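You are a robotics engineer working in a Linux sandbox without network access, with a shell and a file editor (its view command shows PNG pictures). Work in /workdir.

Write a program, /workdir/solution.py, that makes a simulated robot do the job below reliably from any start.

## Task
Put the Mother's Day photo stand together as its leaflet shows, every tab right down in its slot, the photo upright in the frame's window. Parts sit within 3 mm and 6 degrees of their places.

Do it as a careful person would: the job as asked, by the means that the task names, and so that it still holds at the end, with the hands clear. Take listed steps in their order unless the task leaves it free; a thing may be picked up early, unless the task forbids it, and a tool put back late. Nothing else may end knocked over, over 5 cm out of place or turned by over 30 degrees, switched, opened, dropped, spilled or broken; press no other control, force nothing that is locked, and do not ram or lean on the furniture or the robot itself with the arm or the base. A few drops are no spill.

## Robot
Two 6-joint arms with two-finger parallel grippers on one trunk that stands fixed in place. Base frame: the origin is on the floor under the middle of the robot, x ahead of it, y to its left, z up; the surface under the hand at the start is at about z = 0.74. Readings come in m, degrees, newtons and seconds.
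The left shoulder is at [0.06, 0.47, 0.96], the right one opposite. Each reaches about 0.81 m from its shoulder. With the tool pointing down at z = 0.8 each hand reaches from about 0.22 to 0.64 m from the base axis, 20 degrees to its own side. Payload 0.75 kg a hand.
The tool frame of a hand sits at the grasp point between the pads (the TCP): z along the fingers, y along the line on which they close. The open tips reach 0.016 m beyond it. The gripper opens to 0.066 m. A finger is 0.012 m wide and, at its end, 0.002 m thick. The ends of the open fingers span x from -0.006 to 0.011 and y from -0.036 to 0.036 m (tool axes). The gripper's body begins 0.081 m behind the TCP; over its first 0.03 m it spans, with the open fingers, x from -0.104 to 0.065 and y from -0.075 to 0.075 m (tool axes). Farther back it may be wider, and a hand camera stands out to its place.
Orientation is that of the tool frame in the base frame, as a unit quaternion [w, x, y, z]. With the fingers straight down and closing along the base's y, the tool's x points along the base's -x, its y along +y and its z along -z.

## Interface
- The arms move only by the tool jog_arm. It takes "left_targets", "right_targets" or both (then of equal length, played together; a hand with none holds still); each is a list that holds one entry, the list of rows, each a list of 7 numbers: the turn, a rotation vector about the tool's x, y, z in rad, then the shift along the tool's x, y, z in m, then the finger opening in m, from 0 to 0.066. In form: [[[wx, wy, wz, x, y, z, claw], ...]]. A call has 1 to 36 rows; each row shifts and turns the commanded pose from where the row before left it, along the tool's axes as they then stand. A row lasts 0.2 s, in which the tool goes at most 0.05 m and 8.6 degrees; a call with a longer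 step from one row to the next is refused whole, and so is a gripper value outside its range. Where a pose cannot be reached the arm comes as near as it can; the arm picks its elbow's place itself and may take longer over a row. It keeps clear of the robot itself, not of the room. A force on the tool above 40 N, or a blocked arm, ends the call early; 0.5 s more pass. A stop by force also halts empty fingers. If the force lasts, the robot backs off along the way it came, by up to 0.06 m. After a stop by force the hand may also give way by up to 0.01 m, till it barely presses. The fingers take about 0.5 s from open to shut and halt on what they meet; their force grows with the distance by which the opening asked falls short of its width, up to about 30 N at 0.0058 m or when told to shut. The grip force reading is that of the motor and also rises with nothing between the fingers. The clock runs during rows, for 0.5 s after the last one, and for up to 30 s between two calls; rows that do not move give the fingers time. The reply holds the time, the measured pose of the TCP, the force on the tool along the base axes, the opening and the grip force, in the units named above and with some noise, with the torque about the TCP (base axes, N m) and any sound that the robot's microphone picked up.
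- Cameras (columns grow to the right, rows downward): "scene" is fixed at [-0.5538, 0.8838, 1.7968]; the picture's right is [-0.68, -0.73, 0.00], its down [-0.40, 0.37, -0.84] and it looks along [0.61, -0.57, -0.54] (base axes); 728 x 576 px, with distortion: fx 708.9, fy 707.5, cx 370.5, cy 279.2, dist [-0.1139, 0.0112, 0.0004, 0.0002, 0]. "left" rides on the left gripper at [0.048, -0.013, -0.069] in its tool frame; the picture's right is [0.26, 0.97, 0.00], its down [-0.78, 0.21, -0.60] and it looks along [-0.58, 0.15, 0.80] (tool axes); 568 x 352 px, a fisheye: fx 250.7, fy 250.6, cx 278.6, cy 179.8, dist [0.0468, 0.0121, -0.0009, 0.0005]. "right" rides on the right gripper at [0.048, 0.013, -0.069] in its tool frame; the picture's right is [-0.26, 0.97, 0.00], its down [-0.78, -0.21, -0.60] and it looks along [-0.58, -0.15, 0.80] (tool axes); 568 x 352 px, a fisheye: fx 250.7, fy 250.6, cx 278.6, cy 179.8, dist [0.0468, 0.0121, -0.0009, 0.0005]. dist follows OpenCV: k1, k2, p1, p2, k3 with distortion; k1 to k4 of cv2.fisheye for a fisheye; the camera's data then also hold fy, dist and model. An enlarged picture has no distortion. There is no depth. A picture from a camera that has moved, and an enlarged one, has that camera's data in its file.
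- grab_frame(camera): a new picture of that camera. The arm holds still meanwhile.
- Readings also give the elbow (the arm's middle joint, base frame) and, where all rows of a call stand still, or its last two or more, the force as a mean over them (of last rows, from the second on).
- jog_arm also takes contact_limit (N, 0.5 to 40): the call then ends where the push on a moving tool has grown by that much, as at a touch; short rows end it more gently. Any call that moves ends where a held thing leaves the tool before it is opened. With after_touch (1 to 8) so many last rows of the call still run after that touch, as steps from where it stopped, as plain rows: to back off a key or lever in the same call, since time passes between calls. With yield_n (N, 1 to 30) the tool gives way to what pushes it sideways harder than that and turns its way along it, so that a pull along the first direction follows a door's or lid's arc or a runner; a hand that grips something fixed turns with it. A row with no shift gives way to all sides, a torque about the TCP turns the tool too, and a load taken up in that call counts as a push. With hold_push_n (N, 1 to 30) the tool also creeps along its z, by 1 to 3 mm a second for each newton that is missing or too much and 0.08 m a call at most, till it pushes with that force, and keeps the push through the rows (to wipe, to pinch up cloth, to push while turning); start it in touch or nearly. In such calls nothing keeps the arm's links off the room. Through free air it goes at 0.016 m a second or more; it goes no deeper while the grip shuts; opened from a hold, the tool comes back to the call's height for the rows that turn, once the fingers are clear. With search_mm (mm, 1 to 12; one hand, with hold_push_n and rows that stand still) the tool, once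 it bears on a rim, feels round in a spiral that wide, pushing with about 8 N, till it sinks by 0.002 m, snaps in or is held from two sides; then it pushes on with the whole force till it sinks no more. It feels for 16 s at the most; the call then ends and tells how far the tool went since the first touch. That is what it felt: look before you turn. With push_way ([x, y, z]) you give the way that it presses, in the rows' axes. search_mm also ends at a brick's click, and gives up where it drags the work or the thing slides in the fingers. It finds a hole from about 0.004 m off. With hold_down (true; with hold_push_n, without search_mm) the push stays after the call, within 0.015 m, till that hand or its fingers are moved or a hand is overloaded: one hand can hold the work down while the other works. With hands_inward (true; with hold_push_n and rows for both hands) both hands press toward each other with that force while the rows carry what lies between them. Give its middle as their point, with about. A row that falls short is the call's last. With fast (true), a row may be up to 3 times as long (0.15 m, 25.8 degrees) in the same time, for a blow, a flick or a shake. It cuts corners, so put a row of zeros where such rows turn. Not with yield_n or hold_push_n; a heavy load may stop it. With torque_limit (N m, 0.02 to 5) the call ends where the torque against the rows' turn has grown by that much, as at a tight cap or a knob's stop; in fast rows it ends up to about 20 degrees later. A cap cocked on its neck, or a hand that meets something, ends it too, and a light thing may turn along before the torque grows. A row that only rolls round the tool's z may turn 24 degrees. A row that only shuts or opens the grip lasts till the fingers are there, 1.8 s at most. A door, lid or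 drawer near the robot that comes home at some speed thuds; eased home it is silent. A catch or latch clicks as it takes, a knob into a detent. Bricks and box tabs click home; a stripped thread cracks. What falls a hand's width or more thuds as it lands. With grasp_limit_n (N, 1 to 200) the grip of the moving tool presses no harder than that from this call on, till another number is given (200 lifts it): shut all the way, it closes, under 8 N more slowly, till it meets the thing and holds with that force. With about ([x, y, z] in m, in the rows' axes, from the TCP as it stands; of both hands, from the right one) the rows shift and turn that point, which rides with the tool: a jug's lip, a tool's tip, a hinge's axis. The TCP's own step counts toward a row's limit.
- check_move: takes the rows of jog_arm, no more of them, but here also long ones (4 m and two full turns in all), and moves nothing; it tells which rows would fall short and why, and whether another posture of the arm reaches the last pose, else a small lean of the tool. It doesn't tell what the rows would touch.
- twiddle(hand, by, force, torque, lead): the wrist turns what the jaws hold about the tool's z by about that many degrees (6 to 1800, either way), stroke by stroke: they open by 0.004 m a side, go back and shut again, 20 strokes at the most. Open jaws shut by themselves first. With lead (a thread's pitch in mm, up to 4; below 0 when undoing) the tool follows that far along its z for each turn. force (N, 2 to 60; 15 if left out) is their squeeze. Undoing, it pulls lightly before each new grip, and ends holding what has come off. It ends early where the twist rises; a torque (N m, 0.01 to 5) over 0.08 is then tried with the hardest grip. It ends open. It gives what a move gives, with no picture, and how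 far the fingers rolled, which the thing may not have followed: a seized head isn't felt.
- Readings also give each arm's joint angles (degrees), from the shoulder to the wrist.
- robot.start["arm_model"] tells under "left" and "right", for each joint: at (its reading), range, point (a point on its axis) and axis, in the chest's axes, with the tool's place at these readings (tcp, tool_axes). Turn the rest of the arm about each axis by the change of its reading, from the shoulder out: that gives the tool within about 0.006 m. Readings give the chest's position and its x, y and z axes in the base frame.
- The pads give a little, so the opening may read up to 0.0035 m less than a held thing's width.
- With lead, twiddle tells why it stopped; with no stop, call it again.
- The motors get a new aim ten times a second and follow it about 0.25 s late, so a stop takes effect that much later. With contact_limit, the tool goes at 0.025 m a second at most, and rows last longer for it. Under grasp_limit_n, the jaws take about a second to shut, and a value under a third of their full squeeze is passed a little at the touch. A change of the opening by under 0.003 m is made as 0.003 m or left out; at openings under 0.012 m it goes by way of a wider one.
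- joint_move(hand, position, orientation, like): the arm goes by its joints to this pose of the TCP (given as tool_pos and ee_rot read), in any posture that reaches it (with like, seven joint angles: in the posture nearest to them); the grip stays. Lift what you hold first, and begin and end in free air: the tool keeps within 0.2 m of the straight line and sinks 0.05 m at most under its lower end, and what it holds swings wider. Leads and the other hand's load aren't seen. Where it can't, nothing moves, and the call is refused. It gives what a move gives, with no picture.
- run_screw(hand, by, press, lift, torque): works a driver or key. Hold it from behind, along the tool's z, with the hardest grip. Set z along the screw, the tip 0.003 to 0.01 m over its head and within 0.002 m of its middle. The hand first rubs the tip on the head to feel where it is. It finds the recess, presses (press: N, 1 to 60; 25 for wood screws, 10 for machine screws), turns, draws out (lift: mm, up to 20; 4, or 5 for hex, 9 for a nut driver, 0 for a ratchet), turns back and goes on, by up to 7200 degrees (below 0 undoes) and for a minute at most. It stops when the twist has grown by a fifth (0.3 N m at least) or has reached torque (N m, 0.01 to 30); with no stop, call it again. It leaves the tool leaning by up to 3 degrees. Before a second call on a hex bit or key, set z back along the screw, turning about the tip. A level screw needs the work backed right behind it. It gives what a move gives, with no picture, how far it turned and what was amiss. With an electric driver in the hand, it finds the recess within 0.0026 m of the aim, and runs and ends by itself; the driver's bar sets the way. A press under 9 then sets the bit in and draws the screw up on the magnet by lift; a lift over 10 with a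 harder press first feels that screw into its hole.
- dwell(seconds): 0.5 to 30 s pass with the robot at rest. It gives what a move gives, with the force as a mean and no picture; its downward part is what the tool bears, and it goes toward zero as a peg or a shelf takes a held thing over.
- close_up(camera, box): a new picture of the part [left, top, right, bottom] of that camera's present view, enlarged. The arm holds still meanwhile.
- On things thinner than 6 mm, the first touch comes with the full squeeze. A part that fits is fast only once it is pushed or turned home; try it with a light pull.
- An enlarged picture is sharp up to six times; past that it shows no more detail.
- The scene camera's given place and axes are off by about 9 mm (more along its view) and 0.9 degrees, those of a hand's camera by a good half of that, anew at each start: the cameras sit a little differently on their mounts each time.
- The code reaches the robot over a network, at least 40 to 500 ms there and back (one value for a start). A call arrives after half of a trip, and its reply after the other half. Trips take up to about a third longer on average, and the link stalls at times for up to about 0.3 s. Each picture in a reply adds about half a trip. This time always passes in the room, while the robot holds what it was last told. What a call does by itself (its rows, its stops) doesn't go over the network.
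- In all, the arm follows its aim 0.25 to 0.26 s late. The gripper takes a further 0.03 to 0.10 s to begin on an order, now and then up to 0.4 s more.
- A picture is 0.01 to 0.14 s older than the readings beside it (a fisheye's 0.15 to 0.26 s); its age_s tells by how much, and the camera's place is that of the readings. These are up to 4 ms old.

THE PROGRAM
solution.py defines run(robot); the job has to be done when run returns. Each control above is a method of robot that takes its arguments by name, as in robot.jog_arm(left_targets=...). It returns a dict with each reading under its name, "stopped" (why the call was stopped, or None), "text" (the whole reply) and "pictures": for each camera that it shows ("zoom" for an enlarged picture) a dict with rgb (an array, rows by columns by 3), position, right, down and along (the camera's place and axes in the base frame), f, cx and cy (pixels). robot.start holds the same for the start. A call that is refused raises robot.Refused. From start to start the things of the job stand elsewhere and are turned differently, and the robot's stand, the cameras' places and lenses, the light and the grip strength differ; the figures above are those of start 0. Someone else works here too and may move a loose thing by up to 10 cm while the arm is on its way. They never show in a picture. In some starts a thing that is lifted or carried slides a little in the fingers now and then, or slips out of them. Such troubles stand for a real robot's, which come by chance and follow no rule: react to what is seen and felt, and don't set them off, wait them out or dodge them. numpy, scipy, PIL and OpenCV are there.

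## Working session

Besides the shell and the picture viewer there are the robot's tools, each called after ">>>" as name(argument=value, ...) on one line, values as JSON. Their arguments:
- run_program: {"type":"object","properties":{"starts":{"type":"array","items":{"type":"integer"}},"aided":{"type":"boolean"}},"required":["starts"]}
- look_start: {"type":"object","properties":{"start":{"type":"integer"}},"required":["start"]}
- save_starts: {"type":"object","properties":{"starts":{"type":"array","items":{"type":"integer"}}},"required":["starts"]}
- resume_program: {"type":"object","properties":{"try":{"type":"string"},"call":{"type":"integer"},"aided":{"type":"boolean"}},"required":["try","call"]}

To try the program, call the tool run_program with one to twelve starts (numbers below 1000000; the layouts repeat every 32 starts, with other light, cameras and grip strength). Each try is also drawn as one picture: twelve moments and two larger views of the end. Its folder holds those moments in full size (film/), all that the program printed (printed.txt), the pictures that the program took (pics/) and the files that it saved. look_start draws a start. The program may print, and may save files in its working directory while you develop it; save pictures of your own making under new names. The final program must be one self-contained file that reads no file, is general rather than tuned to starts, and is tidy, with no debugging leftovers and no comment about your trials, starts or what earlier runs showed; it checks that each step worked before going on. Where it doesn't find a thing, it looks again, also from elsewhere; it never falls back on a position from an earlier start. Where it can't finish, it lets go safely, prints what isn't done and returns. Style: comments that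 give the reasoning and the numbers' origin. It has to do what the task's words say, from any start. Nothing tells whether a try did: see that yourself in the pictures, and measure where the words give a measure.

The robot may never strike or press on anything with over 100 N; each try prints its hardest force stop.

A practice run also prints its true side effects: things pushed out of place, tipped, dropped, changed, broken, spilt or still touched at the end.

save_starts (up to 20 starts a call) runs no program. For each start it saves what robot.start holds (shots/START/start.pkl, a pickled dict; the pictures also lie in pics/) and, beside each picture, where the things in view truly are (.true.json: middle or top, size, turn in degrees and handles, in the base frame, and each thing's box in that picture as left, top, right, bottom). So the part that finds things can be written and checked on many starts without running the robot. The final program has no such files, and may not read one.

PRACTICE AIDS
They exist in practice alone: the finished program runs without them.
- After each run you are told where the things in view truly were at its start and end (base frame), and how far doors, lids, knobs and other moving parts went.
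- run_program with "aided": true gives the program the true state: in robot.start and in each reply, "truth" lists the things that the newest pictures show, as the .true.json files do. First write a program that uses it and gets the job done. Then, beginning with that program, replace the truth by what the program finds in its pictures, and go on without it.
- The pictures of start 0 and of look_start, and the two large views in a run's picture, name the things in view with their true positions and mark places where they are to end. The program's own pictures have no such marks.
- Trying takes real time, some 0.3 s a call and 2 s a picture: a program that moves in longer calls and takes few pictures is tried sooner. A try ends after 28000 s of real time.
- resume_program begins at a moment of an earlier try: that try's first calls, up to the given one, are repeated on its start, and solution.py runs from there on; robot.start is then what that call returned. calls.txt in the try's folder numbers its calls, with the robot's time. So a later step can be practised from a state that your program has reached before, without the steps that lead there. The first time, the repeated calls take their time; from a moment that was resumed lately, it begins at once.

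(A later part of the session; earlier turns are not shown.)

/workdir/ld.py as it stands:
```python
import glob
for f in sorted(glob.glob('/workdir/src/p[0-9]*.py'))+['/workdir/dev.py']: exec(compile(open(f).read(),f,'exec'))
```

```bash
cd /workdir && cat src/p3_vision.py
```

```text
# ---------------------------------------------------------------- vision

def tone(rgb, floor=10):
    """Brightness and two hue ratios as logarithms, so that exposure and colour cast only add to them. The floor
    keeps the grain of dark pixels from swinging them."""
    red, green, blue = np.moveaxis(np.log(np.asarray(rgb, np.float32) + floor), -1, 0)
    return np.stack([(red + green + blue) / 3, red - green, blue - green], -1)


TONES = tone(list(COLOURS.values()))


def mismatch(tones, paint):
    """How unlike the paint the tones are, as a sum of squared deviations. Shade changes brightness much
    and hue little."""
    slack = 0.045 + 0.13 * np.abs(TONES[paint]) + 0.04 * (TONES[paint][..., :1] < 4.3)
    slack[..., 0] = 0.6
    return (((tones - TONES[paint]) / slack) ** 2).sum(-1)


class Picture:
    """An image with its lens."""

    def __init__(self, data):
        self.rgb = np.asarray(data['rgb'], np.float32)
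        self.focal = np.array([data['f'], data.get('fy', data['f'])])
        self.centre = np.array([data['cx'], data['cy']])
        self.size = np.array(self.rgb.shape[1::-1])
        self.model = data.get('model')
        self.tint = np.zeros(3, np.float32)
        # The lens as a table from the angle off the axis to the radius in the image.
        self.angles = np.linspace(0, 1.5 if self.model != 'radial' else 0.9, 3000)
        self.radii = self.angles if self.model == 'fisheye' else np.tan(self.angles)
        if self.model:
            terms = data['dist'][:4 if self.model == 'fisheye' else 2]
            self.radii = self.radii * np.polyval([*terms[::-1], 1], self.radii ** 2)

    def project(self, points):
        off = norm(points[..., :2]) + 1e-12
        radius = np.interp(np.arctan2(off, points[..., 2]), self.angles, self.radii, right=50)
        return points[..., :2] * (radius / off)[..., None] * self.focal + self.centre

    def rays(self, pixels):
        flat = (pixels - self.centre) / self.focal
        angle = np.interp(norm(flat), self.radii, self.angles)[..., None]
        return np.concatenate([unit(flat) * np.sin(angle), np.cos(angle)], -1)

    def shows(self, pixels, border=3):
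        inside = ((pixels > border) & (pixels < self.size - 1 - border)).all(-1)
        if self.model == 'fisheye':  # black outside a circle of about 280 px
            inside &= norm(pixels - self.centre) < 278 - border
        return inside

    def box_round(self, points):
        """The square for a close-up of the points, or None if they don't show. A sixth of the width is the
        smallest that still adds detail."""
        pixels = self.project(points)
        pixels = pixels[self.shows(pixels)]
        if not len(pixels):
            return None
        half = np.clip(np.ptp(pixels, axis=0).max() / 2 + 8, self.size[0] / 12, 110)
        middle = ((pixels.min(0) + pixels.max(0)) / 2).clip(half, self.size - half)
        return [int(value) for value in (*(middle - half), *(middle + half))]

    def sample(self, pixels):
        return cv2.remap(self.rgb, pixels.astype(np.float32), None, cv2.INTER_CUBIC,
                         borderMode=cv2.BORDER_REPLICATE).clip(0, 255)

    def grid(self, step):
        return np.stack(np.meshgrid(*[np.arange(step // 2, n, step) for n in self.size]), -1).astype(float)


class View:
    """Pictures from one camera pose, and the robot's own parts as they stood then."""

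    def __init__(self, pictures, at, robot_parts=()):
        self.pictures, self.pose, self.robot_parts = pictures, at, list(robot_parts)

    def moved(self, by):
        return View(self.pictures, by @ self.pose,
                    [Body(body.name, body.shape, by @ body.pose) for body in self.robot_parts])

    def cast(self, picture, pixels, bodies):
        return cast(list(bodies) + self.robot_parts, self.pose[:3, 3],
                    picture.rays(pixels.reshape(-1, 2)) @ self.pose[:3, :3].T)

    def balance(self, bodies):
        """Takes each picture's exposure and colour cast from the large, known surfaces."""
        for picture in self.pictures:
            pixels = picture.grid(16)
            paint = self.cast(picture, pixels, bodies)[1]
            known = np.isin(paint, [PAINT['mat'], PAINT['table']]) & picture.shows(pixels).ravel()
            if known.sum() > 30:
                picture.tint = np.median((tone(picture.sample(pixels)).reshape(-1, 3) - TONES[paint])[known], 0)
            else:
                picture.tint = self.pictures[0].tint


class Edges:
    """The edge points of some bodies that a picture should show, and how well the picture matches each of
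    them at every offset across its edge."""

    def __init__(self, view, picture, targets, others, reach, spacing):
        self.view, self.picture, self.reach = view, picture, reach
        self.points, self.along, self.owner = self.outline(targets)
        self.keep(picture.shows(self.pixels()), 'points', 'along', 'owner')
        self.start = self.pixels()
        ahead = picture.project(apply(inv(view.pose), self.points + self.along * 1e-4))
        self.across = unit(ahead - self.start)[:, ::-1] * (1, -1)
        self.paints = np.zeros((len(self.points), 2), int)
        self.score = np.zeros((len(self.points), 2 * reach + 1))
        self.offset = self.score.copy()
        if len(self.points):
            self.thin_out(spacing)
            self.keep_visible(list(targets) + [body for body in others if body not in targets])
        if len(self.points):
            self.match()

    def keep(self, which, *names):
        for name in names or ('points', 'along', 'owner', 'start', 'across', 'paints', 'score', 'offset'):
            setattr(self, name, getattr(self, name)[which])

    def pixels(self, moved=np.eye(4)):
        return self.picture.project(apply(inv(self.view.pose) @ moved, self.points))

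    def outline(self, targets):
        """Silhouette edges, and creases that face the camera."""
        points, along, owner = [], [], []
        for index, body in enumerate(targets):
            at, way, one, two = body.shape.marks.transpose(1, 0, 2)
            sight = apply(inv(body.pose), self.view.pose[:3, 3]) - at
            front = (one * sight).sum(1) > 0, (two * sight).sum(1) > 0
            shown = (front[0] != front[1]) | (front[0] & ((one * two).sum(1) < 0.6))
            points.append(apply(body.pose, at[shown]))
            along.append(way[shown] @ body.pose[:3, :3].T)
            owner += [index] * shown.sum()
        return np.vstack(points), np.vstack(along), np.array(owner, int)

    def thin_out(self, spacing):
        """One point for each stretch of an edge; edges that coincide in the picture count once."""
        steep = np.abs(self.across[:, 0]) > 0.707
        far = norm(self.points - self.view.pose[:3, 3])
        line = (np.cross(self.points, self.along) * np.sign(self.along @ (3.1, 1.7, 1))[:, None] / (0.5 * MM))
        cells = np.c_[np.where(steep, self.start[:, 1], self.start[:, 0]) // spacing, line.round(), steep]
        order = np.argsort(far)
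        self.keep(order[np.unique(cells[order], axis=0, return_index=True)[1]])

    def keep_visible(self, bodies):
        """Looks just past each point on both sides: an edge shows where the two sides differ, nothing hides
        the point, and no other edge runs so close that the two blur into one."""
        steps = np.array([-2.5, -0.6, 0.6, 2.5])[:, None, None]
        depth, paint, normal, _ = (found.reshape(4, len(self.points), *found.shape[1:]) for found in
                                   self.view.cast(self.picture, self.start + steps * self.across, bodies))
        far = norm(self.points - self.view.pose[:3, 3])
        slack = 0.7 * MM + 3 * far / self.picture.focal[0]
        bent = (normal[:-1] * normal[1:]).sum(-1) < 0.6
        differ = (paint[1] != paint[2]) | bent[1]
        exposed = (depth[1:3].min(0) > far - 3 * slack) & (np.abs(depth[1:3] - far).min(0) < slack)
        alone = (paint[0] == paint[1]) & (paint[2] == paint[3])
        self.paints = paint[1:3].T
        self.keep(differ & exposed & alone)

    def profiles(self):
        """The colours along a line across each edge, averaged over a few pixels along the edge."""
        offsets = np.arange(-self.reach - 3, self.reach + 4)
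        line = self.start[:, None] + offsets[:, None] * self.across[:, None]
        ahead = self.across[:, None, ::-1] * (1, -1)
        rgb = np.mean([self.picture.sample(line + step * ahead) for step in (-2, -1, 0, 1, 2)], 0)
        return rgb, self.picture.shows(line[:, 3:-3], 2)

    def match(self):
        rgb, shown = self.profiles()
        slope = norm(rgb[:, 3:-1] - rgb[:, 1:-3])
        contrast = norm(rgb[:, 4:-2] - rgb[:, 2:-4]) / (norm(rgb[:, 3:-3]) + 60)
        tones = tone((rgb[:, 1:] + rgb[:, :-1]) / 2) - self.picture.tint
        score = shown * contrast ** 2 / (contrast ** 2 + 0.05 ** 2)
        for side, paint in zip((tones[:, :-5], tones[:, 5:]), self.paints.T[..., None]):
            allowed = np.where(paint == PAINT['gold'], 50, 10)  # gold mirrors what is round it
            score *= np.where(paint > 0, 1 / (1 + (mismatch(side, paint) / allowed) ** 2), 0.8)
        # Only the slope's peaks count; a parabola places them between the pixels.
        before, here, after = slope[:, :-2], slope[:, 1:-1], slope[:, 2:]
        self.score = score * ((here > before) & (here >= after))
        between = (after - before) / (2 * np.maximum(2 * here - before - after, 1e-9))
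        self.offset = np.arange(-self.reach, self.reach + 1) + between.clip(-0.5, 0.5)

    def shifts(self, moved):
        return ((self.pixels(moved) - self.start) * self.across).sum(1)

    def slopes(self, frame, step):
        """How far each point has gone across its edge after a step in the frame, and the derivative of that."""
        moves = [frame @ motion(step + nudge) @ inv(frame) for nudge in np.r_[np.zeros((1, 6)), np.eye(6) * 1e-5]]
        shifts = np.array([self.shifts(moved) for moved in moves])
        return shifts[0], (shifts[1:] - shifts[0]).T / 1e-5


class Fit:
    """Finds the rigid motion of some bodies that lays their edges on those in the views.

    The motion is sought as a step in `frame` with the covariance `prior`. Afterwards `moved` is that motion
    in the board's frame, `info` the inverse covariance that the pictures alone give the step, and `share`
    the part of the expected edge points that was found."""

    def __init__(self, views, targets, others, frame, prior, spacing=7):
        self.views, self.targets, self.others, self.frame = views, targets, others, frame
        self.spacing, self.prior = spacing, prior
        self.step, self.info = np.zeros(6), np.zeros((6, 6))
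        self.share, self.count, self.found = 0.0, 0, 0.0
        for doubt, widths in ((1, (3, 2, 1.2)), (0, (1.5, 1, 0.7, 0.7))):
            self.gather(doubt)
            if self.count < 8:
                break
            if doubt:
                self.search()
            for width in widths:
                self.refine(width)

    @property
    def moved(self):
        return self.frame @ motion(self.step) @ inv(self.frame)

    def gather(self, doubt):
        """Collects the edges at the present step, looking as far to their sides as the prior asks."""
        self.origin = self.step.copy()
        targets = [Body(body.name, body.shape, self.moved @ body.pose) for body in self.targets]
        others = [body for body in self.others if body not in self.targets]
        sigma = np.sqrt(np.diag(self.prior))
        self.edges = []
        for view in self.views:
            nearest = min(self.targets, key=lambda body: norm(body.pose[:3, 3] - view.pose[:3, 3]))
            far = max(norm(nearest.pose[:3, 3] - view.pose[:3, 3]), 0.08)
            lever = min(norm(apply(nearest.pose, nearest.shape.corners) - self.frame[:3, 3]).max() / far, 1)
            angle = 2.5 * np.hypot(sigma[:3].max() * lever, sigma[3:].max() / min(far, 0.2))
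            for picture in view.pictures:
                reach = int(min(4 + doubt * angle * picture.focal[0], 70))
                self.edges.append(Edges(view, picture, targets, others, reach, self.spacing))
        self.edges = [edges for edges in self.edges if len(edges.points)]
        self.count = sum(len(edges.points) for edges in self.edges)

    def slopes(self, edges):
        """The edges were gathered at the step `origin`; this is how they lie at the present one."""
        return edges.slopes(self.frame @ motion(self.origin), step_of(inv(motion(self.origin)) @ motion(self.step)))

    def search(self):
        """Draws steps from the prior, keeps those that match best and draws again round them, ever closer.
        This gets past neighbouring edges, at which a mere descent would stop."""
        random = np.random.default_rng(0)
        stride = self.count // 350 + 1
        slopes = [self.slopes(edges)[1][::stride] for edges in self.edges]
        root = np.linalg.cholesky(self.prior)
        sway = np.vstack(slopes) @ root
        strength, axes = np.linalg.eigh(sway.T @ sway / len(sway))
        draws = random.normal(size=(2500, 6))
        draws[0] = 0
        for width in np.geomspace(max(np.sqrt(strength.sum()) / 3.5, 1.5), 1.2, 7):
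            total = 0
            for edges, slope in zip(self.edges, slopes):
                gaps = np.subtract.outer(*[np.arange(edges.score.shape[1])] * 2)
                near = np.exp(-gaps ** 2 * 2 / width ** 2)
                table = np.pad((edges.score[::stride] ** 4 @ near) ** 0.25, ((0, 0), (1, 1)))
                index = (draws @ (slope @ root).T + edges.reach + 1.5).clip(0, table.shape[1] - 1).astype(int)
                total = total + table[np.arange(len(slope)), index].sum(1)
            best = draws[np.argsort((draws ** 2).sum(1) * 0.004 - total / len(sway))[:30]]
            scatter = np.minimum(0.5 * width / np.sqrt(strength + 1e-9), 0.5)
            draws = np.r_[best, best.repeat(25, 0) + random.normal(size=(750, 6)) * scatter @ axes.T]
        self.step = root @ best[0]

    def refine(self, width):
        """One Gauss-Newton step toward the nearest good edge of each point."""
        info, pull, self.found = np.zeros((6, 6)), np.zeros(6), 0.0
        for edges in self.edges:
            shifts, slope = self.slopes(edges)
            misses = edges.offset - shifts[:, None]
            scale = max(edges.picture.focal[0] / 500, 1)  # the shapes are no finer in a close-up
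            weights = edges.score / (1 + (misses / (width * scale)) ** 2) ** 2
            pick = np.arange(len(shifts)), weights.argmax(1)
            edges.miss, edges.weight = misses[pick], weights[pick]
            edges.hit = (np.abs(edges.miss) < 1.2 * scale) & (edges.score[pick] > 0.15)
            # Neighbouring points err alike, so each counts as good to a pixel only.
            info += slope.T * edges.weight @ slope / scale ** 2
            pull += slope.T @ (edges.weight * edges.miss) / scale ** 2
            self.found += edges.hit.sum()
        stiffness = np.linalg.inv(self.prior)
        self.step = self.step + np.linalg.solve(info + stiffness, pull - stiffness @ self.step)
        self.info, self.share = info, self.found / self.count


class Evidence:
    """For each pixel of a picture, how much better each paint explains it than the known bodies do."""

    def __init__(self, view, picture, bodies):
        self.view, self.picture, self.maps = view, picture, {}
        pixels = picture.grid(4)
        depth, paint = (found.reshape(pixels.shape[:2]) for found in view.cast(picture, pixels, bodies)[:2])
        self.depth = np.where(picture.shows(pixels), depth, 0)
        self.tones = tone(cv2.GaussianBlur(picture.rgb, None, 0.6)) - picture.tint
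        self.known = np.full(self.tones.shape[:2], 99, np.float32)
        for index in np.unique(paint):  # near a border, the paint of either side will do
            near = cv2.resize(cv2.dilate(np.uint8(paint == index), np.ones((3, 3))), tuple(picture.size)) > 0
            self.known[near] = np.minimum(self.known[near], mismatch(self.tones[near], index) if index else -1)

    def odds(self, paint):
        """Logarithmic, and bounded both ways, so that no few pixels decide."""
        if paint not in self.maps:
            likely = np.exp(-mismatch(self.tones, paint) / 2) + 0.02
            self.maps[paint] = np.log(likely / (np.exp(-self.known / 2) + 0.02)) * (self.known >= 0) * bool(paint)
        return self.maps[paint]

    def score(self, shape, poses):
        """The mean odds over the shape's skin, for each of its poses."""
        points, normals, paints = (column[::len(column) // 130 + 1] for column in shape.skin)
        seen = inv(self.view.pose) @ poses
        turns = seen[:, :3, :3].transpose(0, 2, 1)
        points = points @ turns + seen[:, None, :3, 3]
        far = norm(points)
        column, row = (self.picture.project(points) + 0.5).clip(0, self.picture.size - 4).astype(int).transpose(2, 0, 1)
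        weight = -((normals @ turns * points).sum(-1) / far).clip(None, 0)
        weight *= far < self.depth[row // 4, column // 4] * 1.03
        return sum((self.odds(paint)[row[:, paints == paint], column[:, paints == paint]]
                    * weight[:, paints == paint]).sum(1) for paint in set(paints)) * 4 / len(paints)


def lattice(xs, ys, z, yaws):
    """Level poses at all pairings of these places (mm) and turns (degrees)."""
    turns = np.array([pose(rot(Z * yaw * DEG)) for yaw in yaws])
    return (np.array([spot(x, y, z) for x in xs for y in ys])[:, None] @ turns).reshape(-1, 4, 4)


def level_spread(degrees, mm):
    """The covariance of a step for something that stays flat on the table."""
    return spread(np.array([0.01, 0.01, degrees]), np.array([mm, mm, 0.01]))


def climb(score, poses, about, doubt):
    """Keeps the best of some poses, scatters new ones round them by turns about a point, and so on, ever closer."""
    random = np.random.default_rng(0)
    for shrink in np.geomspace(1, 0.15, 8):
        best = poses[np.argsort(-score(poses))[:12]]
        steps = random.normal(size=(len(best) * 25, 6)) * np.sqrt(np.diag(doubt)) * shrink
        poses = np.r_[best, best.repeat(25, 0) @ shift(about) @ motions(steps) @ shift(-about)]
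    return poses[score(poses).argmax()]


def find_board(view, parts):
    """The scene camera's view as it stands in the board's frame, or None. The board is found by its colours
    first, and then by its edges."""
    bodies = BOARD + [part for part in parts if part.known]
    poses = lattice(range(320, 650, 15), range(-255, 260, 15), 0, range(-24, 25, 6))
    for _ in range(3):  # each round knows the colour cast better
        evidence = Evidence(view, view.pictures[0], [Body('table', ROOM[0].shape, shift(X * 0.5))])
        guess = poses[sum(evidence.score(body.shape, poses @ body.pose) for body in bodies
                          if body.name in ('base', 'mat', 'frame')).argmax()]
        seen = view.moved(inv(guess))
        seen.balance(bodies + ROOM)
        fit = Fit([seen], bodies, ROOM, spot(0, 0, MAT_TOP), spread(np.array([1, 1, 3]), 12), spacing=4)
        if fit.share > 0.6:
            return seen.moved(inv(fit.moved))
    return None


def lock_on(view, bodies, doubt):
    """Roughly places a view whose pose is in too much doubt to go by edges: it lays the patches of colour that the
    bodies should show on those in the picture."""
    picture = view.pictures[0]
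    pixels = picture.grid(4)
    depth, paint, _, owner = view.cast(picture, pixels, bodies)
    free = picture.shows(pixels) & (owner < len(bodies)).reshape(pixels.shape[:2])
    tones = tone(picture.sample(pixels)) - picture.tint
    liking = np.array([1 / (1 + mismatch(tones, index) / 3) for index in range(len(TONES))])
    liking = (liking - 0.4) * free
    chosen = np.concatenate([some[::len(some) // 150 + 1] for some in
                             (np.flatnonzero(paint == index) for index in range(1, len(TONES)))])
    points = picture.rays(pixels.reshape(-1, 2)[chosen]) * depth[chosen, None]

    def score(poses):
        seen = picture.project(points @ poses[:, :3, :3].transpose(0, 2, 1) + poses[:, None, :3, 3])
        column, row = (seen.clip(0, picture.size - 1) // 4).astype(int).transpose(2, 0, 1)
        return liking[paint[chosen], row, column].sum(1) / (free[row, column].sum(1) + 50)

    guesses = motions(np.random.default_rng(0).multivariate_normal(np.zeros(6), doubt, 2000))
    best = climb(score, guesses, np.median(points, 0), spread(2, 7))
    return view.moved(view.pose @ inv(best) @ inv(view.pose))


def buried(points):
    """How far the points lie under the mat's or the table's top."""
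    over_mat = ((points > MAT.low + 3 * MM) & (points < MAT.high - 3 * MM))[..., :2].all(-1)
    return (np.where(over_mat, MAT_TOP, TABLE_TOP) * MM - points[..., 2]).clip(0)


def at_rest(kind, at):
    """The pose, lifted out of the table. A round part gets the spin that has one of its grips level."""
    level = unit(np.cross(Z, at[:3, 2]) + Y * 1e-6)
    turn = np.c_[np.cross(level, at[:3, 2]), level, at[:3, 2]] if kind.round else at[:3, :3]
    return pose(turn, at[:3, 3] + Z * buried(apply(at, kind.shape.corners)).max())


def sightings(kind, evidence, bodies, places):
    """Poses in which a part of this kind shows, each with a merit. Its main colours are sought over a grid of places
    first; where they show, the whole part is turned and shifted till its colours and then its edges fit."""
    heart, grid, places, found = kind.heart, places.shape[:2], places.reshape(-1, 4, 4), []
    blobs = [Shape(slab(0, 0, 12, 12, (2, 14), colour), pitch=4)
             for colour, paint in PAINT.items() if np.mean(kind.shape.skin[2] == paint) > 0.15]
    warmth = np.array([[seen.score(blob, places) for seen in evidence] for blob in blobs])
    # A patch that runs on for 11 places is no part, but some surface in an odd light.
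    total = warmth.sum(1).reshape(-1, *grid).clip(0)
    total = (total - np.maximum(grey_opening(total, (1, 11, 1)), grey_opening(total, (1, 1, 11)))).max(0).ravel()
    # It may lie as it does on a level top, or lean on something in any way.
    choices = (np.array([pose(rot(Z * yaw * DEG) @ rest[:3, :3]) for rest in kind.rests for yaw in range(0, 360, 4)]),
               motions(np.c_[Rotation.random(500, random_state=0).as_rotvec(), np.zeros((500, 3))]))
    for _ in range(8):
        index = total.argmax()
        if total[index] <= 0:
            break
        place = places[index, :3, 3] + Z * 0.011
        total[norm(places[:, :2, 3] - place[:2]) < 0.025] = 0
        best = [evidence[i] for i in np.argsort([norm(seen.view.pose[:3, 3] - place) for seen in evidence])
                if warmth[:, i, index].any()][:7]

        def score(poses):
            corners = kind.shape.corners[::3] @ poses[:, :3, :3].transpose(0, 2, 1) + poses[:, None, :3, 3]
            return (sum(seen.score(kind.shape, poses) for seen in best) / (len(best) + 1)
                    - (buried(corners).max(1) / 0.015) ** 2)

        for turns in choices:
            at = shift(place) @ turns[0] @ shift(-heart)
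            for doubt in spread(15, 6), spread(8, 3):  # a thin stem tells the turn only once the place is right
                at = climb(score, np.r_[[at], shift(apply(at, heart)) @ turns @ shift(-heart)], heart, doubt)
            for doubt in spread(6, 2), spread(3, 1):
                fit = Fit([seen.view for seen in best], [Body('part', kind.shape, at)], bodies, at @ shift(heart),
                          doubt, 3)
                at = fit.moved @ at
            if buried(apply(at, kind.shape.corners)).max() < 4 * MM:
                found.append(((fit.found / (fit.count + 20) - 0.45) * max(score(at[None])[0] + 0.3, 0.1),
                              at_rest(kind, at)))
            note('  sighting', list(COLOURS)[blobs[0].paints[0]], apply(at, kind.middle) / MM, len(best), fit.share, fit.count, score(at[None])[0])  #D
    return found


def find_leaflet(views, bodies):
    """The leaflet as an obstacle. It is sought all along the strip behind the mat; if its edges aren't found,
    it is taken to fill all of that."""
    fits = [Fit(views, [Body('leaflet', LEAFLET, at)], bodies, at, level_spread(5, 18), spacing=5)
            for at in lattice([185], range(-125, 126, 50), TABLE_TOP, (-6, 6))]
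    fit = max(fits, key=lambda fit: fit.share)
    places = [fit.moved @ fit.frame] if fit.share > 0.6 else [spot(135, y, TABLE_TOP) for y in (-120, 120)]
    return [Body('leaflet', LEAFLET, at) for at in places]
```

```bash
cd /workdir && cat src/p2_kit.py; cat mock.py; cat ed.py; cat dev.py
```

```text
# ---------------------------------------------------------------- the kit
# All sizes are the kit's own, in mm, measured in close-ups. The board's frame has its origin on the floor
# under the middle of the slotted base, x toward the leaflet and z up.

TABLE_TOP, MAT_TOP, RACK_TOP = 740, 749, 763
TAB, POCKET = 13, 6.5  # the depth of the slots, and of the pocket for the planter

# Middle and size, along x and y.
SLOTS = {
    'strut': (34, 55, 22.45, 7.2), 'frame': (8, 55, 10.95, 60.45), 'dress': (22, -60, 7.15, 26.45),
    'left': (-35, 93, 6.45, 16.45), 'middle': (-35, 56, 6.45, 16.45), 'right': (-35, 19, 6.45, 16.45),
    'planter': (-31, -87, 24.45, 54.45)}
RACKS = [(-5, -265, 30, 200), (70, -335, 60, 34), (85, -235, 34, 80), (85, 265, 34, 150), (0, 265, 30, 110),
         (-85, 265, 30, 120)]


def slab(x, y, depth, width, zs, colour=None):
    return block(span(x, depth), span(y, width), zs, colour)


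def spot(x, y, z):
    return shift(np.array([x, y, z]) * MM)


BOARD = [Body(name, shape, np.eye(4)) for name, shape in [
    ('mat', Shape(slab(-40, 0, 340, 760, (MAT_TOP - 0.02, MAT_TOP), 'mat'),
                  slab(-40, 0, 340, 760, (TABLE_TOP, MAT_TOP - 0.02), 'card'), pitch=5)),
    ('rack', Shape(slab(-90, -265, 26, 160, (MAT_TOP, 767), 'wood'), pitch=2.5)),
    *[('rack', Shape(slab(*plan, (MAT_TOP, RACK_TOP), 'wood'), pitch=2.5)) for plan in RACKS]]]
MAT = BOARD[0]
TRIMMED_MAT = Body('mat', Shape(slab(-40, 0, 335, 755, (TABLE_TOP, MAT_TOP), 'mat'), pitch=500), np.eye(4))
ROOM = [Body('table', Shape(block((-250, 590), (-640, 610), (710, TABLE_TOP), 'table'), pitch=500), np.eye(4)),
        Body('wall', Shape(block((-900, 590), (-740, -640), (0, 2000), 'unknown'), pitch=500, margin=10),
             np.eye(4))]

# An A3 sheet that leans on its stand; the origin is the middle of its lower edge.
LEAFLET = Shape(Solid([(x, y, z) for y in (-210, 210) for x, z in ((0, 0), (135, 265), (137, 265), (2, 0))], 'paper'),
                Solid([(x, y, z) for y in (-205, 205) for x, z in ((3, 0), (137, 260), (193, 0))], 'unknown'),
                pitch=8, margin=6)


def tab(thickness, width, height, colour):
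    """A tab with its end at z = 0. Its corners are cut off by 1.5 mm, but nothing leads it in across its thickness."""
    return plate(thickness, mirrored([(width / 2 - 1.5, 0), (width / 2, 1.5), (width / 2, height)]), colour)


def cutout(thickness, colour, *outlines, shoulder=TAB):
    """Flat convex pieces, with z counted from the shoulder above the tab."""
    return [plate(thickness, [(y, z + shoulder) for y, z in outline], colour) for outline in outlines]


def both_sides(outline):
    return [[(side * y, z) for y, z in outline] for side in (1, -1)]


class Grip:
    """The tool's pose in a part's frame, the part's width there, the opening to ask for, and how much worse than
    the best grip it is. A `light` one asks for no less than that width."""

    def __init__(self, tool, width, shut, cost):
        self.tool, self.width, self.shut, self.cost, self.light = tool, width, shut, cost, shut >= width


def grips(point, line, width, past, cost=0.0, shut=0.0):
    """The grips that close on a point along a line, the tips `past` mm beyond it, from all sides round that line."""
    found = []
    for angle, side in itertools.product(np.arange(-180, 180, 7.5), (1, -1)):
        along = rot(line * angle * DEG) @ unit(line * line[2] - Z)
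        turn = np.c_[np.cross(side * line, along), side * line, along]
        tool = pose(turn, (np.array(point) + along * past) * MM) @ shift(-FINGERTIP)
        found.append(Grip(tool, width * MM, shut * MM, cost + (angle / 100) ** 2))
    return found


class Kind:
    """A kind of part. Its frame has z up, as it stands at last, and the origin at the end that goes in first.

    carry: how far in the hand has to lead it, if less than all the way; turns: how many turns about z leave it
    the same; aside: how far before its place it is brought down; rests: how it lies on a table, if not on
    either face, as a turn in degrees and the origin's height."""

    def __init__(self, solids, holds=(), carry=TAB, turns=1, aside=0, rests=()):
        self.shape, self.carry, self.aside = Shape(*solids), carry * MM, aside * MM
        self.rise = self.carry + 0.025  # how far it goes straight up or down at its places
        self.turns = np.array([pose(rot(Z * 2 * np.pi * i / turns)) for i in range(turns)])
        self.round = turns > 2
        flat = Y if self.shape.high[0] < self.shape.high[1] else X
        rests = rests or [(flat * angle, self.shape.high[:2].min() / MM) for angle in (90, -90)]
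        self.rests = [pose(rot(turn * DEG), Z * height * MM) for turn, height in rests]
        self.middle = (self.shape.low + self.shape.high) / 2
        paint = max(self.shape.solids, key=lambda solid: solid.volume).paint
        self.heart = self.shape.skin[0][self.shape.skin[2] == paint].mean(0)  # the middle of its main colour
        self.grips = sum(holds, [])[::min(turns, 2)]  # half a turn of the part does for half a turn of the hand


def rose(stem, colour, rest):
    """It is taken by the bloom, since on the thin stem the fingers would come with their full squeeze. The petals
    stand out to 20.3 mm and give by 2 mm a newton, so an opening of 19 mm holds some 30 times its weight."""
    holds = [grips((0, 0, stem + 11), Y, 18, past, cost, 19) for past, cost in ((4, 0), (2, 2))]
    kind = Kind([lathe([(1.1, 0), (2, 2), (2, stem)], 'green'),
                 lathe([(2, stem), (9.1, stem + 4.3)], 'green'),
                 lathe([(8.2, stem + 4.3), (9.4, stem + 16), (3.5, stem + 18)], colour)],
                holds, carry=14, turns=24, rests=[rest])
    # The petals' rim is too wavy to go by, and the crease at the stem's top too faint.
    heights = kind.shape.marks[:, 0, 2] / MM - stem
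    kind.shape.marks = kind.shape.marks[(heights < 15.5) & (np.abs(heights) > 0.01)]
    return kind


FINGERTIP = np.array([2.5, 0, 16]) * MM  # the middle of the fingers' ends, in the tool's frame

BASE = Kind(
    [slab(0, 0, 110, 250, (19.98, 20), 'mint'), slab(0, 0, 110, 250, (0, 19.98), 'flutes'),
     *[slab(*plan, (20 - (POCKET if name == 'planter' else TAB), 20)) for name, plan in SLOTS.items()]])
BASE_RIM = Kind(  # the strip in front of the planter's pocket
    [slab(-49.1, -87, 11.8, 54, (20 - POCKET, 20), 'mint')], [grips((-49.1, -87, 18), X, 11.8, 1)], carry=0)
STRUT = Kind(
    [Solid([(x, y, z) for y in span(0, 6.7) for x, z in outline], 'card') for outline in (
        mirrored([(9.5, 0), (11, 1.5), (11, TAB)]), [(-20, TAB), (18, TAB), (18, 19), (-12, 98), (-20, 98)])],
    [grips((-5, 0, 48), Y, 6.7, 5), grips((-12, 0, 75), Y, 6.7, 5, 0.4), grips((-15, 0, 89), Y, 6.7, 4, 0.7)])
FRAME = Kind(
    [tab(10.5, 60, TAB, 'teal'), slab(0, 0, 10.5, 113, (TAB, TAB + 150), 'teal'),
     slab(-2.75, 0, 9, 68.5, (TAB + 23, TAB + 127)), slab(0, 0, 3.5, 80.7, (TAB + 14, TAB + 150))],
    [grips((0, y, TAB + 138), X, 10.5, 6, abs(y) / 30) for y in (0, -25, 25)], aside=10)
PHOTO = Kind(
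    [tab(2.4, 80, 122, 'paper'), slab(-1.2, 0, 0.04, 73.2, (5, 117), 'unknown')],
    [grips((0, y, 108), X, 2.4, 6, abs(y) / 30) for y in (0, -25, 25)], carry=92)
CREST = Kind(
    [tab(3.05, 80, 11, 'card'), slab(0, 0, 10.5, 90, (11, 18), 'teal'),
     *cutout(6, 'red', *both_sides([(0, 7), (4.5, 7), *(circle(12, 24) + (11, 30))]), shoulder=11)],
    [grips((0, 0, 35), X, 6, 6), *[grips((0, y, 42), X, 6, 5, 0.6) for y in (15, -15)]], carry=11)
DRESS = Kind(
    [tab(6.7, 26, TAB, 'navy'), lathe([(3, TAB + 158), (3, TAB + 166), (1.8, TAB + 168)], 'wood', 12),
     *cutout(6.7, 'navy', *map(mirrored, (
         [(23, 0), (23, 5), (6.5, 12)], [(6.5, 12), (6.5, 44)],
         [(33.4, 44), (33.3, 57), (31.3, 72), (27, 85), (20.5, 97.5), (12.7, 109)],
         [(12.7, 109), (13.2, 116)], [(13.2, 116), (16.7, 129), (17.7, 136)],
         [(17.7, 136), (22.2, 143), (15, 147.5), (7.3, 150)], [(7.3, 150), (7.3, 158)]))),
     *[slab(-4.8, 0, 3, width, span(TAB + z, 3.6), 'unknown') for width, z in ((60, 49), (24, 109))]],  # pearls
    [grips((0, 0, TAB + 75), X, 6.7, 6), grips((0, 0, TAB + 130), X, 6.7, 6, 0.6)])
HAT = Kind(
    [lathe([(21.5, 0), (21.5, 1.1), (11, 2.2)], 'straw', 32), lathe([(11, 2.2), (11, 6.2)], 'pink'),
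     lathe([(10.6, 6.2), (10.2, 13), (7.8, 15.8)], 'straw')],
    [grips((0, 0, 11), Y, 21, 3.5, shut=16)], carry=10, turns=24, rests=[(0 * Y, 0)])  # about 13 N
LETTER_M = Kind(
    [tab(6, 16, TAB, 'gold'),
     *cutout(6, 'gold', mirrored([(16, 0), (16, 4)]), *both_sides([(9, 4), (16, 4), (16, 32), (9, 32)]),
             *both_sides([(0, 8.5), (9, 21), (9, 32), (8, 32), (0, 19.5)]))],
    [grips((0, 0, TAB + 20), Y, 32, 5), grips((0, 0, TAB + 27), Y, 32, 4, 0.3), grips((0, 0, TAB + 16), X, 6, 4, 0.2)])
LETTER_O = Kind(  # its rim has 24 flats; gripped across their corners, it would roll
    [tab(6, 16, TAB, 'gold'), *cutout(6, 'gold', mirrored([(16, 0), (16, 4)]), circle(15.25, 32) + (0, 17)),
     *cutout(7, None, circle(1, 24) * (7.5, 8.5) + (0, 17))],
    [*[grips((0, 0, TAB + 17), rot(X * lean * DEG) @ Y, 30.5, 5) for lean in (-22.5, -7.5, 7.5, 22.5)],
     grips((0, 0, TAB + 29), X, 6, 5, 0.2)])
PLANTER = Kind(
    [slab(0, 0, 22.9, 52.9, (0, 1.5), 'box'), slab(0, 0, 24, 54, (1.5, 18), 'box'),
     slab(0, 0, 24, 54, (18, 23), 'pink'), slab(0, 0, 24, 54, (23, 27.98), 'box'),
     slab(0, 0, 24, 54, (27.98, 28), 'soil'), *[lathe([(2.3, 8), (2.3, 28)], None, 12, 0, y) for y in (-17, 0, 17)]],
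    [grips((0, 0, 21), X, 24, 5, shut=19), grips((0, 0, 20), Y, 54, 5, 0.3, shut=49.5)],  # about 20 N
    carry=POCKET, turns=2, rests=[(0 * Y, 0), (90 * Y, 12)])
SHORT_ROSE, TALL_ROSE = rose(34, 'pink', (86 * Y, 6.5)), rose(56, 'red', (83 * Y, 1.5))
# The roses again, with places for fingers that stay open on both sides of the stem.
BY_THE_STEM = {kind: Kind(kind.shape.solids, [grips((0, 0, z), Y, 4, 2.5) for z in places], carry=0, turns=24)
               for kind, places in ((SHORT_ROSE, (24, 10)), (TALL_ROSE, (46, 30)))}


class Socket:
    """A place for a part: its pose in the host's frame when it is about to go in, and how far down it then goes."""

    def __init__(self, host, at, depth=0):
        self.host, self.at, self.depth = host, at, depth * MM

    def pose(self, sunk=0.0):
        return self.host.pose @ shift(-Z * min(sunk, self.depth)) @ self.at

    @property
    def seat(self):
        return self.pose(self.depth)


class Part(Body):
    """A part of the kit. `home` is the socket that it belongs in, `visited` are all that it may be in, and `socket`
    is the one that it has been seen in. Unless it is `known`, its pose means nothing."""

    def __init__(self, name, kind, home, start=None):
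        super().__init__(name, kind.shape, start.seat if start else np.eye(4))
        self.kind, self.home, self.socket, self.known = kind, home, start, bool(start)
        self.visited, self.doubted, self.tries = [start] if start else [], False, 0

    @property
    def middle(self):
        return apply(self.pose, self.kind.middle)

    def settle(self):
        """Notes which socket the part is in, by the task's own measure less a little for that of the cameras."""
        offs = [(socket, inv(socket.seat) @ self.pose) for socket in self.visited if socket.depth]
        self.socket = next((socket for socket, off in offs
                            if norm(off[:3, 3]) < 2.5 * MM and off[2, 2] > np.cos(5.5 * DEG)), None)


def slot(base, name, yaw=0):
    return Socket(base, spot(*SLOTS[name][:2], 20) @ pose(rot(Z * yaw * DEG)), POCKET if name == 'planter' else TAB)


def rack(x, y, depth=TAB):
    return Socket(MAT, spot(x, y, RACK_TOP), depth)


def kit():
    """The parts in the leaflet's order. Those that come in a rack stand there as they will in the stand."""
    base = Part('base', BASE, None, Socket(MAT, spot(0, 0, MAT_TOP)))
    frame = Part('frame', FRAME, slot(base, 'frame'), rack(85, 265))
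    dress = Part('dress form', DRESS, slot(base, 'dress'), rack(85, -235))
    planter = Part('planter', PLANTER, slot(base, 'planter'))
    return [base,
            Part('strut', STRUT, slot(base, 'strut'), rack(70, -335)),
            frame,
            Part('photo', PHOTO, Socket(frame, spot(0, 0, TAB + 150), 136), rack(0, 265, 14)),
            Part('heart crest', CREST, Socket(frame, spot(0, 0, TAB + 150), 11), rack(-85, 265, 11)),
            dress,
            Part('hat', HAT, Socket(dress, spot(0, 0, TAB + 168), 10)),
            # The O goes first: there is no room for fingers round it between the two Ms.
            Part('letter O', LETTER_O, slot(base, 'middle'), rack(-5, -330)),
            Part('left letter M', LETTER_M, slot(base, 'left'), rack(-5, -265)),
            Part('right letter M', LETTER_M, slot(base, 'right'), rack(-5, -200)),
            planter,
            Part('first short rose', SHORT_ROSE, Socket(planter, spot(0, 17, 28), 20)),
            Part('second short rose', SHORT_ROSE, Socket(planter, spot(0, -17, 28), 20)),
            Part('tall rose', TALL_ROSE, Socket(planter, spot(0, 0, 28), 20))]
"""python3 mock.py STARTS : the job's logic with perfect motion and sight. V=1 prints notes; J=mm jitters loose parts"""
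exec(open('ld.py').read())
import sys,traceback
NOTES=[]; W={}
def note(*a):
    NOTES.append(f"[{W['n']}] "+' '.join(f'{x:.2f}' if isinstance(x,float) else str(x) for x in a))
    if os.environ.get('V') and not a[0].startswith((' ','pick','shut','views','seen','near')): print(NOTES[-1],flush=True)
def checkpoint(job): pass
def follow(s,path,scatter):
    W['n']+=1+len(path)//36; s.joints=np.array(path[-1]); s.reply={'text':'','stopped':None}
    assert np.isfinite(path).all()
    arm=W['job'].arms[s.side=='right']; h=W['held'].get(s.side)
    if h:
        W['true'][h[0]]=arm.tool@h[1]
        if W.get('fault'): W['fault'](s,arm,h)
Drive.follow=follow
def set_fingers(s,opening,rows=4):
    W['n']+=1; s.opening=s.width=min(opening,.066); s.squeeze=0; s.reply={'text':'','stopped':None}; c=W.get('carry'); arm=W['job'].arms[s.side=='right']
    if c and opening==c.leg.grip.shut:
        s.width=c.leg.grip.width-MM; s.squeeze=10; W['held'][s.side]=(c.part.name,inv(arm.tool)@W['true'][c.part.name])
    elif W['held'].pop(s.side,None) and c.part.name!='base': W['true'][c.part.name]=c.socket.seat@c.turn
Drive.set_fingers=set_fingers
Drive.pinch=set_fingers
_ho=Carry.holding
Carry.holding=lambda s:(s.arm.side in W['held']) if s.leg.grip.light else _ho(s)
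def stands_in(s,part,socket,views):
    T=W['true'][part.name]; part.put(socket.seat)
    if norm(T[:2,3]-socket.seat[:2,3])<.003 and T[2,2]>.99: part.put(T); return True
Bench.stands_in=stands_in
_ci=Carry.__init__
def ci(s,*a): _ci(s,*a); W['carry']=s
Carry.__init__=ci
def find_room(s):
    s.place_robot(shift(W['O'])); s.room+=leaflets(W['start']); W['job']=s
    for a in s.arms: a.true.cover=a.true.cover*1e-4
Bench.find_room=find_room
def look(s,arm,points=None): W['n']+=1+(points is not None); return View([],arm.true.camera(arm.joints),[])
Bench.look=look
Bench.find_camera=lambda *a:True
def measure(s,part,views,doubt,frame=None):
    T=W['true'][part.name]
    if norm(T[:3,3]-part.pose[:3,3])>.01: return False
    s.move(part,T@inv(part.pose)); return True
Bench.measure=measure
def find(s,parts,views,least=None):
    for p in parts:
        if not p.known: p.put(W['true'][p.name]); p.known=True
Bench.find=find
def fw(s,p): s.look_round(apply(p.pose,np.array([(-1.3,y,14) for y in range(-4,22,2)])*MM),1); return True
Bench.fills_window=fw
_sd=Slide.release
def sd(s): _sd(s); W['true'][s.part.name]=s.part.pose
Slide.release=sd
def play(n,fault=None,edit=None):
    NOTES.clear(); W.clear(); W.update(n=0,start=n,O=origin(n),held={},true={p.name:p.pose for p in truekit(n)},fault=fault); r=Fake(n%32); r.Refused=ZeroDivisionError; t0=time.time()
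    if edit: edit(W['true'])
    out=[]; globals()['print']=(lambda *a,**k:out.append(' '.join(map(str,a)))) if not os.environ.get('V') else __builtins__.print
    try: run(r)
    except Exception: out.append(traceback.format_exc()[-700:])
    del globals()['print']
    tr=[l.split(' ',2)[2] for l in NOTES if 'TROUBLE' in l]
    print(n,W['n'],f'{time.time()-t0:.0f}s',' '.join(out).replace('The photo stand is put together.','ok').split('Not in place')[0],{t:tr.count(t) for t in tr} or '',flush=True)
if __name__=='__main__':
    for n in map(int,sys.argv[1:]): play(n)
def sub(fn,*pairs):
    fn=fn if '.' in fn else __import__('glob').glob(f'/workdir/src/{fn}*.py')[0]; s=open(fn).read()
    for a,b in zip(pairs[::2],pairs[1::2]):
        if isinstance(a,tuple):
            i=s.index(a[0]); j=s.index(a[1],i+1) if a[1] else len(s); s=s[:i]+b+s[j:]
        else:
            assert a in s,(fn,a); s=s.replace(a,b)
    open(fn,'w').write(s)
from tools import *
import time,os
np.set_printoptions(precision=2,suppress=True,linewidth=170)
def loadpic(fn):
    j=json.load(open(fn[:-3]+'json')); j['rgb']=cv2.imread(fn)[...,::-1]; return j
def campose(j): return pose(Rotation.from_matrix(np.c_[j['right'],j['down'],j['along']]).as_matrix(),j['position'])
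def picgroups(run):
    out=[]
    for fn in sorted(glob.glob(run+'/pics/*.png'),key=lambda f:int(f.split('/')[-1].split('_')[0])):
        if 'scene' in fn or '/000_' in fn: continue
        if 'zoom' in fn: out[-1][1].append(loadpic(fn))
        else: out.append((fn.split('_')[-1][:-4],[loadpic(fn)]))
    return out
def draw(view,pic,bodies,others=(),fit=None,s=2):
    im=cv2.resize(pic.rgb[...,::-1].astype(np.uint8),None,fx=s,fy=s,interpolation=cv2.INTER_CUBIC)
    if fit is None:
        e=Edges(view,pic,bodies,others,2,3)
        for p in e.start: cv2.circle(im,tuple(((p+.5)*s*16-8).astype(int).tolist()),10,(255,0,255),-1,cv2.LINE_AA,4)
    else:
      for e in fit.edges:
        if e.picture is pic:
            for p,h in zip(e.start+fit.slopes(e)[0][:,None]*e.across,e.hit): cv2.circle(im,tuple(((p+.5)*s*16-8).astype(int).tolist()),12*s,(255,80,0) if h else (0,0,255),-1,cv2.LINE_AA,4)
    return im
def ortho(view,o,u,v,ur,vr,ppm,grid=10,gain=1):
    a,b=np.meshgrid(np.arange(ur[0]*ppm,ur[1]*ppm)/ppm,np.arange(vr[1]*ppm,vr[0]*ppm,-1)/ppm)
    P=apply(inv(view.pose),(np.array(o)+a[...,None]*np.array(u)+b[...,None]*np.array(v))/1000); out=np.zeros(a.shape+(3,),np.uint8)
    for c in view.pictures:
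        p=c.project(P); m=c.shows(p,1); out[m]=((c.sample(p)[...,::-1]/255)**(1/gain)*255)[m]
    if grid:
        ov=out.copy()
        for g in range(-1000,1000,grid):
            cv2.line(ov,(int((g-ur[0])*ppm),0),(int((g-ur[0])*ppm),9999),(255,0,255),1); cv2.line(ov,(0,int((vr[1]-g)*ppm)),(9999,int((vr[1]-g)*ppm)),(255,0,255),1)
        out=cv2.addWeighted(out,.7,ov,.3,0)
        for g in range(-1000,1000,grid):
            for col,w in (((0,0,0),2),((0,255,255),1)):
                cv2.putText(out,str(g),(int((g-ur[0])*ppm)-8,10),0,.35,col,w); cv2.putText(out,str(g),(0,int((vr[1]-g)*ppm)+4),0,.35,col,w)
    return out
def truth(s):
    out={}
    for f in glob.glob(f'/workdir/shots/{s%32}/pics/*.true.json'):
        for t in json.load(open(f))['things']:
            if t['centre'] not in [u['centre'] for u in out.get(t['name'],[])]: out.setdefault(t['name'],[]).append(t)
    return out
def origin(s): return np.array(truth(s)['pocket frame'][0]['centre'])*[1,1,0]-[.085,.265,0]
def startof(s): return pickle.load(open(f'/workdir/shots/{s}/start.pkl','rb'))
class Fake:
    def __init__(s,n): s.start=startof(n)
def truepose(t,kind,O):
    c=np.array(t['centre'])-O; y=t['yaw']*DEG
    if kind in(SHORT_ROSE,TALL_ROSE): R=rot(Z*(y-np.pi/2))@rot(Y*t['tilt']*DEG)
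    elif kind is PLANTER: R=rot(Z*(y+np.pi/2))@rot(Y*t['tilt']*DEG*(t['tilt']>60))
    else: R=np.eye(3)
    return pose(R,c-R@kind.middle)
def why(pl,place,n=12):
    """list IK-feasible entries at a place with the limiting pair"""
    pl.rc=getattr(pl,'rc',None) if hasattr(pl,'rc') else np.stack([pl.reach_costs(a) for a in pl.arms],-1); c=pl.rc[place]; out=[]
    for i in np.argsort(c.ravel())[:n]:
        t,g,a=np.unravel_index(i,c.shape)
        if not np.isfinite(c[t,g,a]): break
        T=pl.tools[place,t,g]; gr=pl.kind.grips[g]; arm=pl.arms[a]; q=arm.true.joints(T)
        m=min((clearance([b],[o]),b.name,o.name) for b in arm.bodies(q,gr.width+.006) for o in pl.obstacles[place]+[Body('part',pl.kind.shape,pl.places[place]@pl.kind.turns[t])])
        out.append(f"  {arm.side[0]} g{g} w{gr.width*1000:.0f} z{T[:3,2]} x{T[:3,0]} c{c[t,g,a]:.1f} {m[0]*1000:.1f} {m[1]}/{m[2]}")
    print('\n'.join(out))
NAMES={'little sun hat':['hat'],'matchbox planter':['planter'],'short paper rose':['first short rose','second short rose'],'tall paper rose':['tall rose']}
def truekit(s):
    P=kit(); by={p.name:p for p in P}; t=truth(s)
    for n,l in NAMES.items():
        for m,u in zip(l,t[n]): by[m].put(truepose(u,by[m].kind,origin(s)))
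    if s%32==8: by['tall rose'].put(truepose(dict(u,yaw=62),TALL_ROSE,origin(s)))
    for n,T in seen(s).items():
        if n in by: by[n].put(at_rest(by[n].kind,T))
    return P
def seen(s): return pickle.load(open(f'/workdir/seen/{s%32}.pkl','rb')) if os.path.exists(f'/workdir/seen/{s%32}.pkl') else {}
def leaflets(s): return [Body('leaflet',LEAFLET,T) for T in seen(s).get('leaflet',[spot(170,0,740)])]
def paint_tones(v,pic,bodies,step=2):
    px=pic.grid(step); paint=v.cast(pic,px,bodies)[1].reshape(px.shape[:2])*pic.shows(px); T=tone(pic.sample(px)); out={}
    for n,i in PAINT.items():
        m=cv2.erode(np.uint8(paint==i),np.ones((3,3)))>0
        if i and m.sum()>5: out[n]=T[m]
    return out
SHAPES=[b.shape for b in BOARD+ROOM+kit()]+[LEAFLET,DECK,FINGER_END,FINGER_ROOT,PALM,FORE_LINK,UPPER_LINK]
UNITS=np.r_[[DEG]*3,[MM]*3]
class Run:
    def __init__(s,n):
        n,_,st=str(n).partition('.'); s.dir=sorted(glob.glob(f'/workdir/runs/{int(n):03d}_*'+('start'+st if st else '')))[0]; s.log,s.fits,s.moves=pickle.load(open(s.dir+'/log.pkl','rb'))
    def pic(s,i,tint=None):
        fs=[f for f in sorted(glob.glob(s.dir+'/pics/*.png'),key=lambda f:int(f.split('/')[-1].split('_')[0]))]
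        ids=[k+1 for k,l in enumerate(s.log) if l[2]['pictures']]; f=[fs[len(fs)-len(ids)+ids.index(i)]] if i in ids and len(fs)>=len(ids) else []
        if not f: s.odd=getattr(s,'odd',None) or pickle.load(open(s.dir+'/odd.pkl','rb'))
        if not f and i not in s.odd: return None
        d=dict(list(s.log[i-1][2]['pictures'].values())[0]); d['rgb']=cv2.imread(f[0])[...,::-1] if f else cv2.imdecode(s.odd[i],1); p=Picture(d); p.id=i
        if tint is not None: p.tint=tint
        return p
    def args(s,k):
        f=s.fits[k]; B=lambda l:[Body(n,SHAPES[i],T) for n,i,T in l]
        views=[View([p for p in (s.pic(*x) for x in ps) if p],T,B(rp)) for ps,T,rp in f['views']]
        return views,B(f['targets']),B(f['others']),f['frame'],f['prior']
    def fit(s,k): return Fit(*s.args(k),*s.fits[k]['a'],**s.fits[k]['k'])
    def show(s,k,zoom=False):
        f=s.fit(k); print(k,round(f.share,2),f.count,f.step/UNITS)
        return [draw(v,p,None,fit=f) for v in f.views for p in v.pictures if not(zoom and p.model)]
def loadstate(fn,robot=None):
    sh=[robot]+SHAPES+BOARD+ROOM+[p.kind for p in kit()]
    class U(pickle.Unpickler):
        def persistent_load(s,i): return globals()[i] if isinstance(i,str) else sh[i]
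    return U(open(fn,'rb')).load()
def worst(bodies,obst): return sorted((round(clearance([b],[o],.05)*1000,1),b.name,o.name) for b in bodies for o in obst)[:3]
def partortho(r,k,vi,o,u,v,ur,vr,ppm,grid=5,gain=1.5):
    f=r.fit(k); w=f.views[vi].moved(inv(f.moved@f.targets[0].pose)); return ortho(w,o,u,v,ur,vr,ppm,grid,gain)
def survey_views(r):
    """views of the first looks of a run, at their fitted poses, and the truth seen then"""
    out={}
    for f in r.fits:
        if f['targets'][0][0]=='mat' and f['call']>0:
            ps,T,rp=f['views'][0]
            if ps[0][0] not in out and len(out)==18: break
            out[ps[0][0]]=(ps[0],inv(f['frame']@motion(f['step'])@inv(f['frame']))@T,rp,f)
    V=[View([r.pic(*p)],T,[Body(n,SHAPES[i],B) for n,i,B in rp]) for p,T,rp,f in out.values()]
    tr={}
    for i in out:
        for t in r.log[i-1][2].get('truth') or []:
            tr[t['name']]=[u for u in tr.get(t['name'],[]) if norm(np.subtract(t['centre'],u['centre']))>.012]+[t]
    room=[Body(n,SHAPES[i],B) for n,i,B in list(out.values())[-1][3]['others'] if n in('table','wall','deck','leaflet')]
    return V,tr,room
def truejob(s,upto=0):
    j=Job(Fake(s)); j.place_robot(shift(origin(s))); j.room+=leaflets(s)
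    for p,q in zip(j.parts,truekit(s)): p.put(q.pose); p.known=True
    for p in j.parts[1:upto]: p.put(p.home.seat); p.socket=p.home
    for a in j.arms: a.true.cover=a.true.cover*1e-4
    return j
def note(*a): print(*[round(x,2) if isinstance(x,float) else x for x in a])
```

```bash
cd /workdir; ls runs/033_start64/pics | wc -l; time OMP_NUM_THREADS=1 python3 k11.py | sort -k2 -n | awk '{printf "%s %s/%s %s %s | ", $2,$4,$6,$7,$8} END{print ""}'
```

```text
1228
8 -0.5/0.2 0.119 0.120 | 13 -0.2/1.0 0.121 0.124 | 15 4.3/3.0 0.247 0.296 | 26 7.6/5.5 0.271 0.390 | 28 3.7/3.2 0.221 0.392 | 30 6.8/7.0 0.318 0.730 | 31 -0.2/0.2 0.103 0.110 | 31 -0.4/0.0 0.162 0.162 | 32 3.1/2.5 0.189 0.364 | 42 1.0/0.0 0.189 0.189 | 85 3.5/2.8 0.210 0.489 | 85 5.0/5.2 0.279 0.676 | 86 0.9/-0.2 0.210 0.218 | 88 0.2/0.2 0.166 0.170 | 88 3.6/3.8 0.309 0.573 | 88 -0.3/0.0 0.136 0.136 | 92 4.0/3.8 0.173 0.814 | 92 -25.5/1.8 0.621 0.665 | 94 4.9/5.0 0.252 0.745 | 97 6.2/6.0 0.339 0.379 | 99 0.1/0.0 0.077 0.077 | 99 1.9/1.2 0.142 0.228 | 99 5.6/5.0 0.315 0.390 | 103 6.0/5.8 0.258 0.412 | 106 6.6/6.0 0.297 0.795 | 106 -4.6/2.2 0.281 0.460 | 107 5.6/5.5 0.221 0.323 | 108 2.4/2.0 0.271 0.372 | 122 2.9/2.0 0.162 0.532 | 128 2.2/0.0 0.119 0.119 | 129 -0.9/0.0 0.080 0.080 | 130 -0.3/0.0 0.086 0.086 | 
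real	0m7.614s
user	0m7.308s
sys	0m0.186s
```

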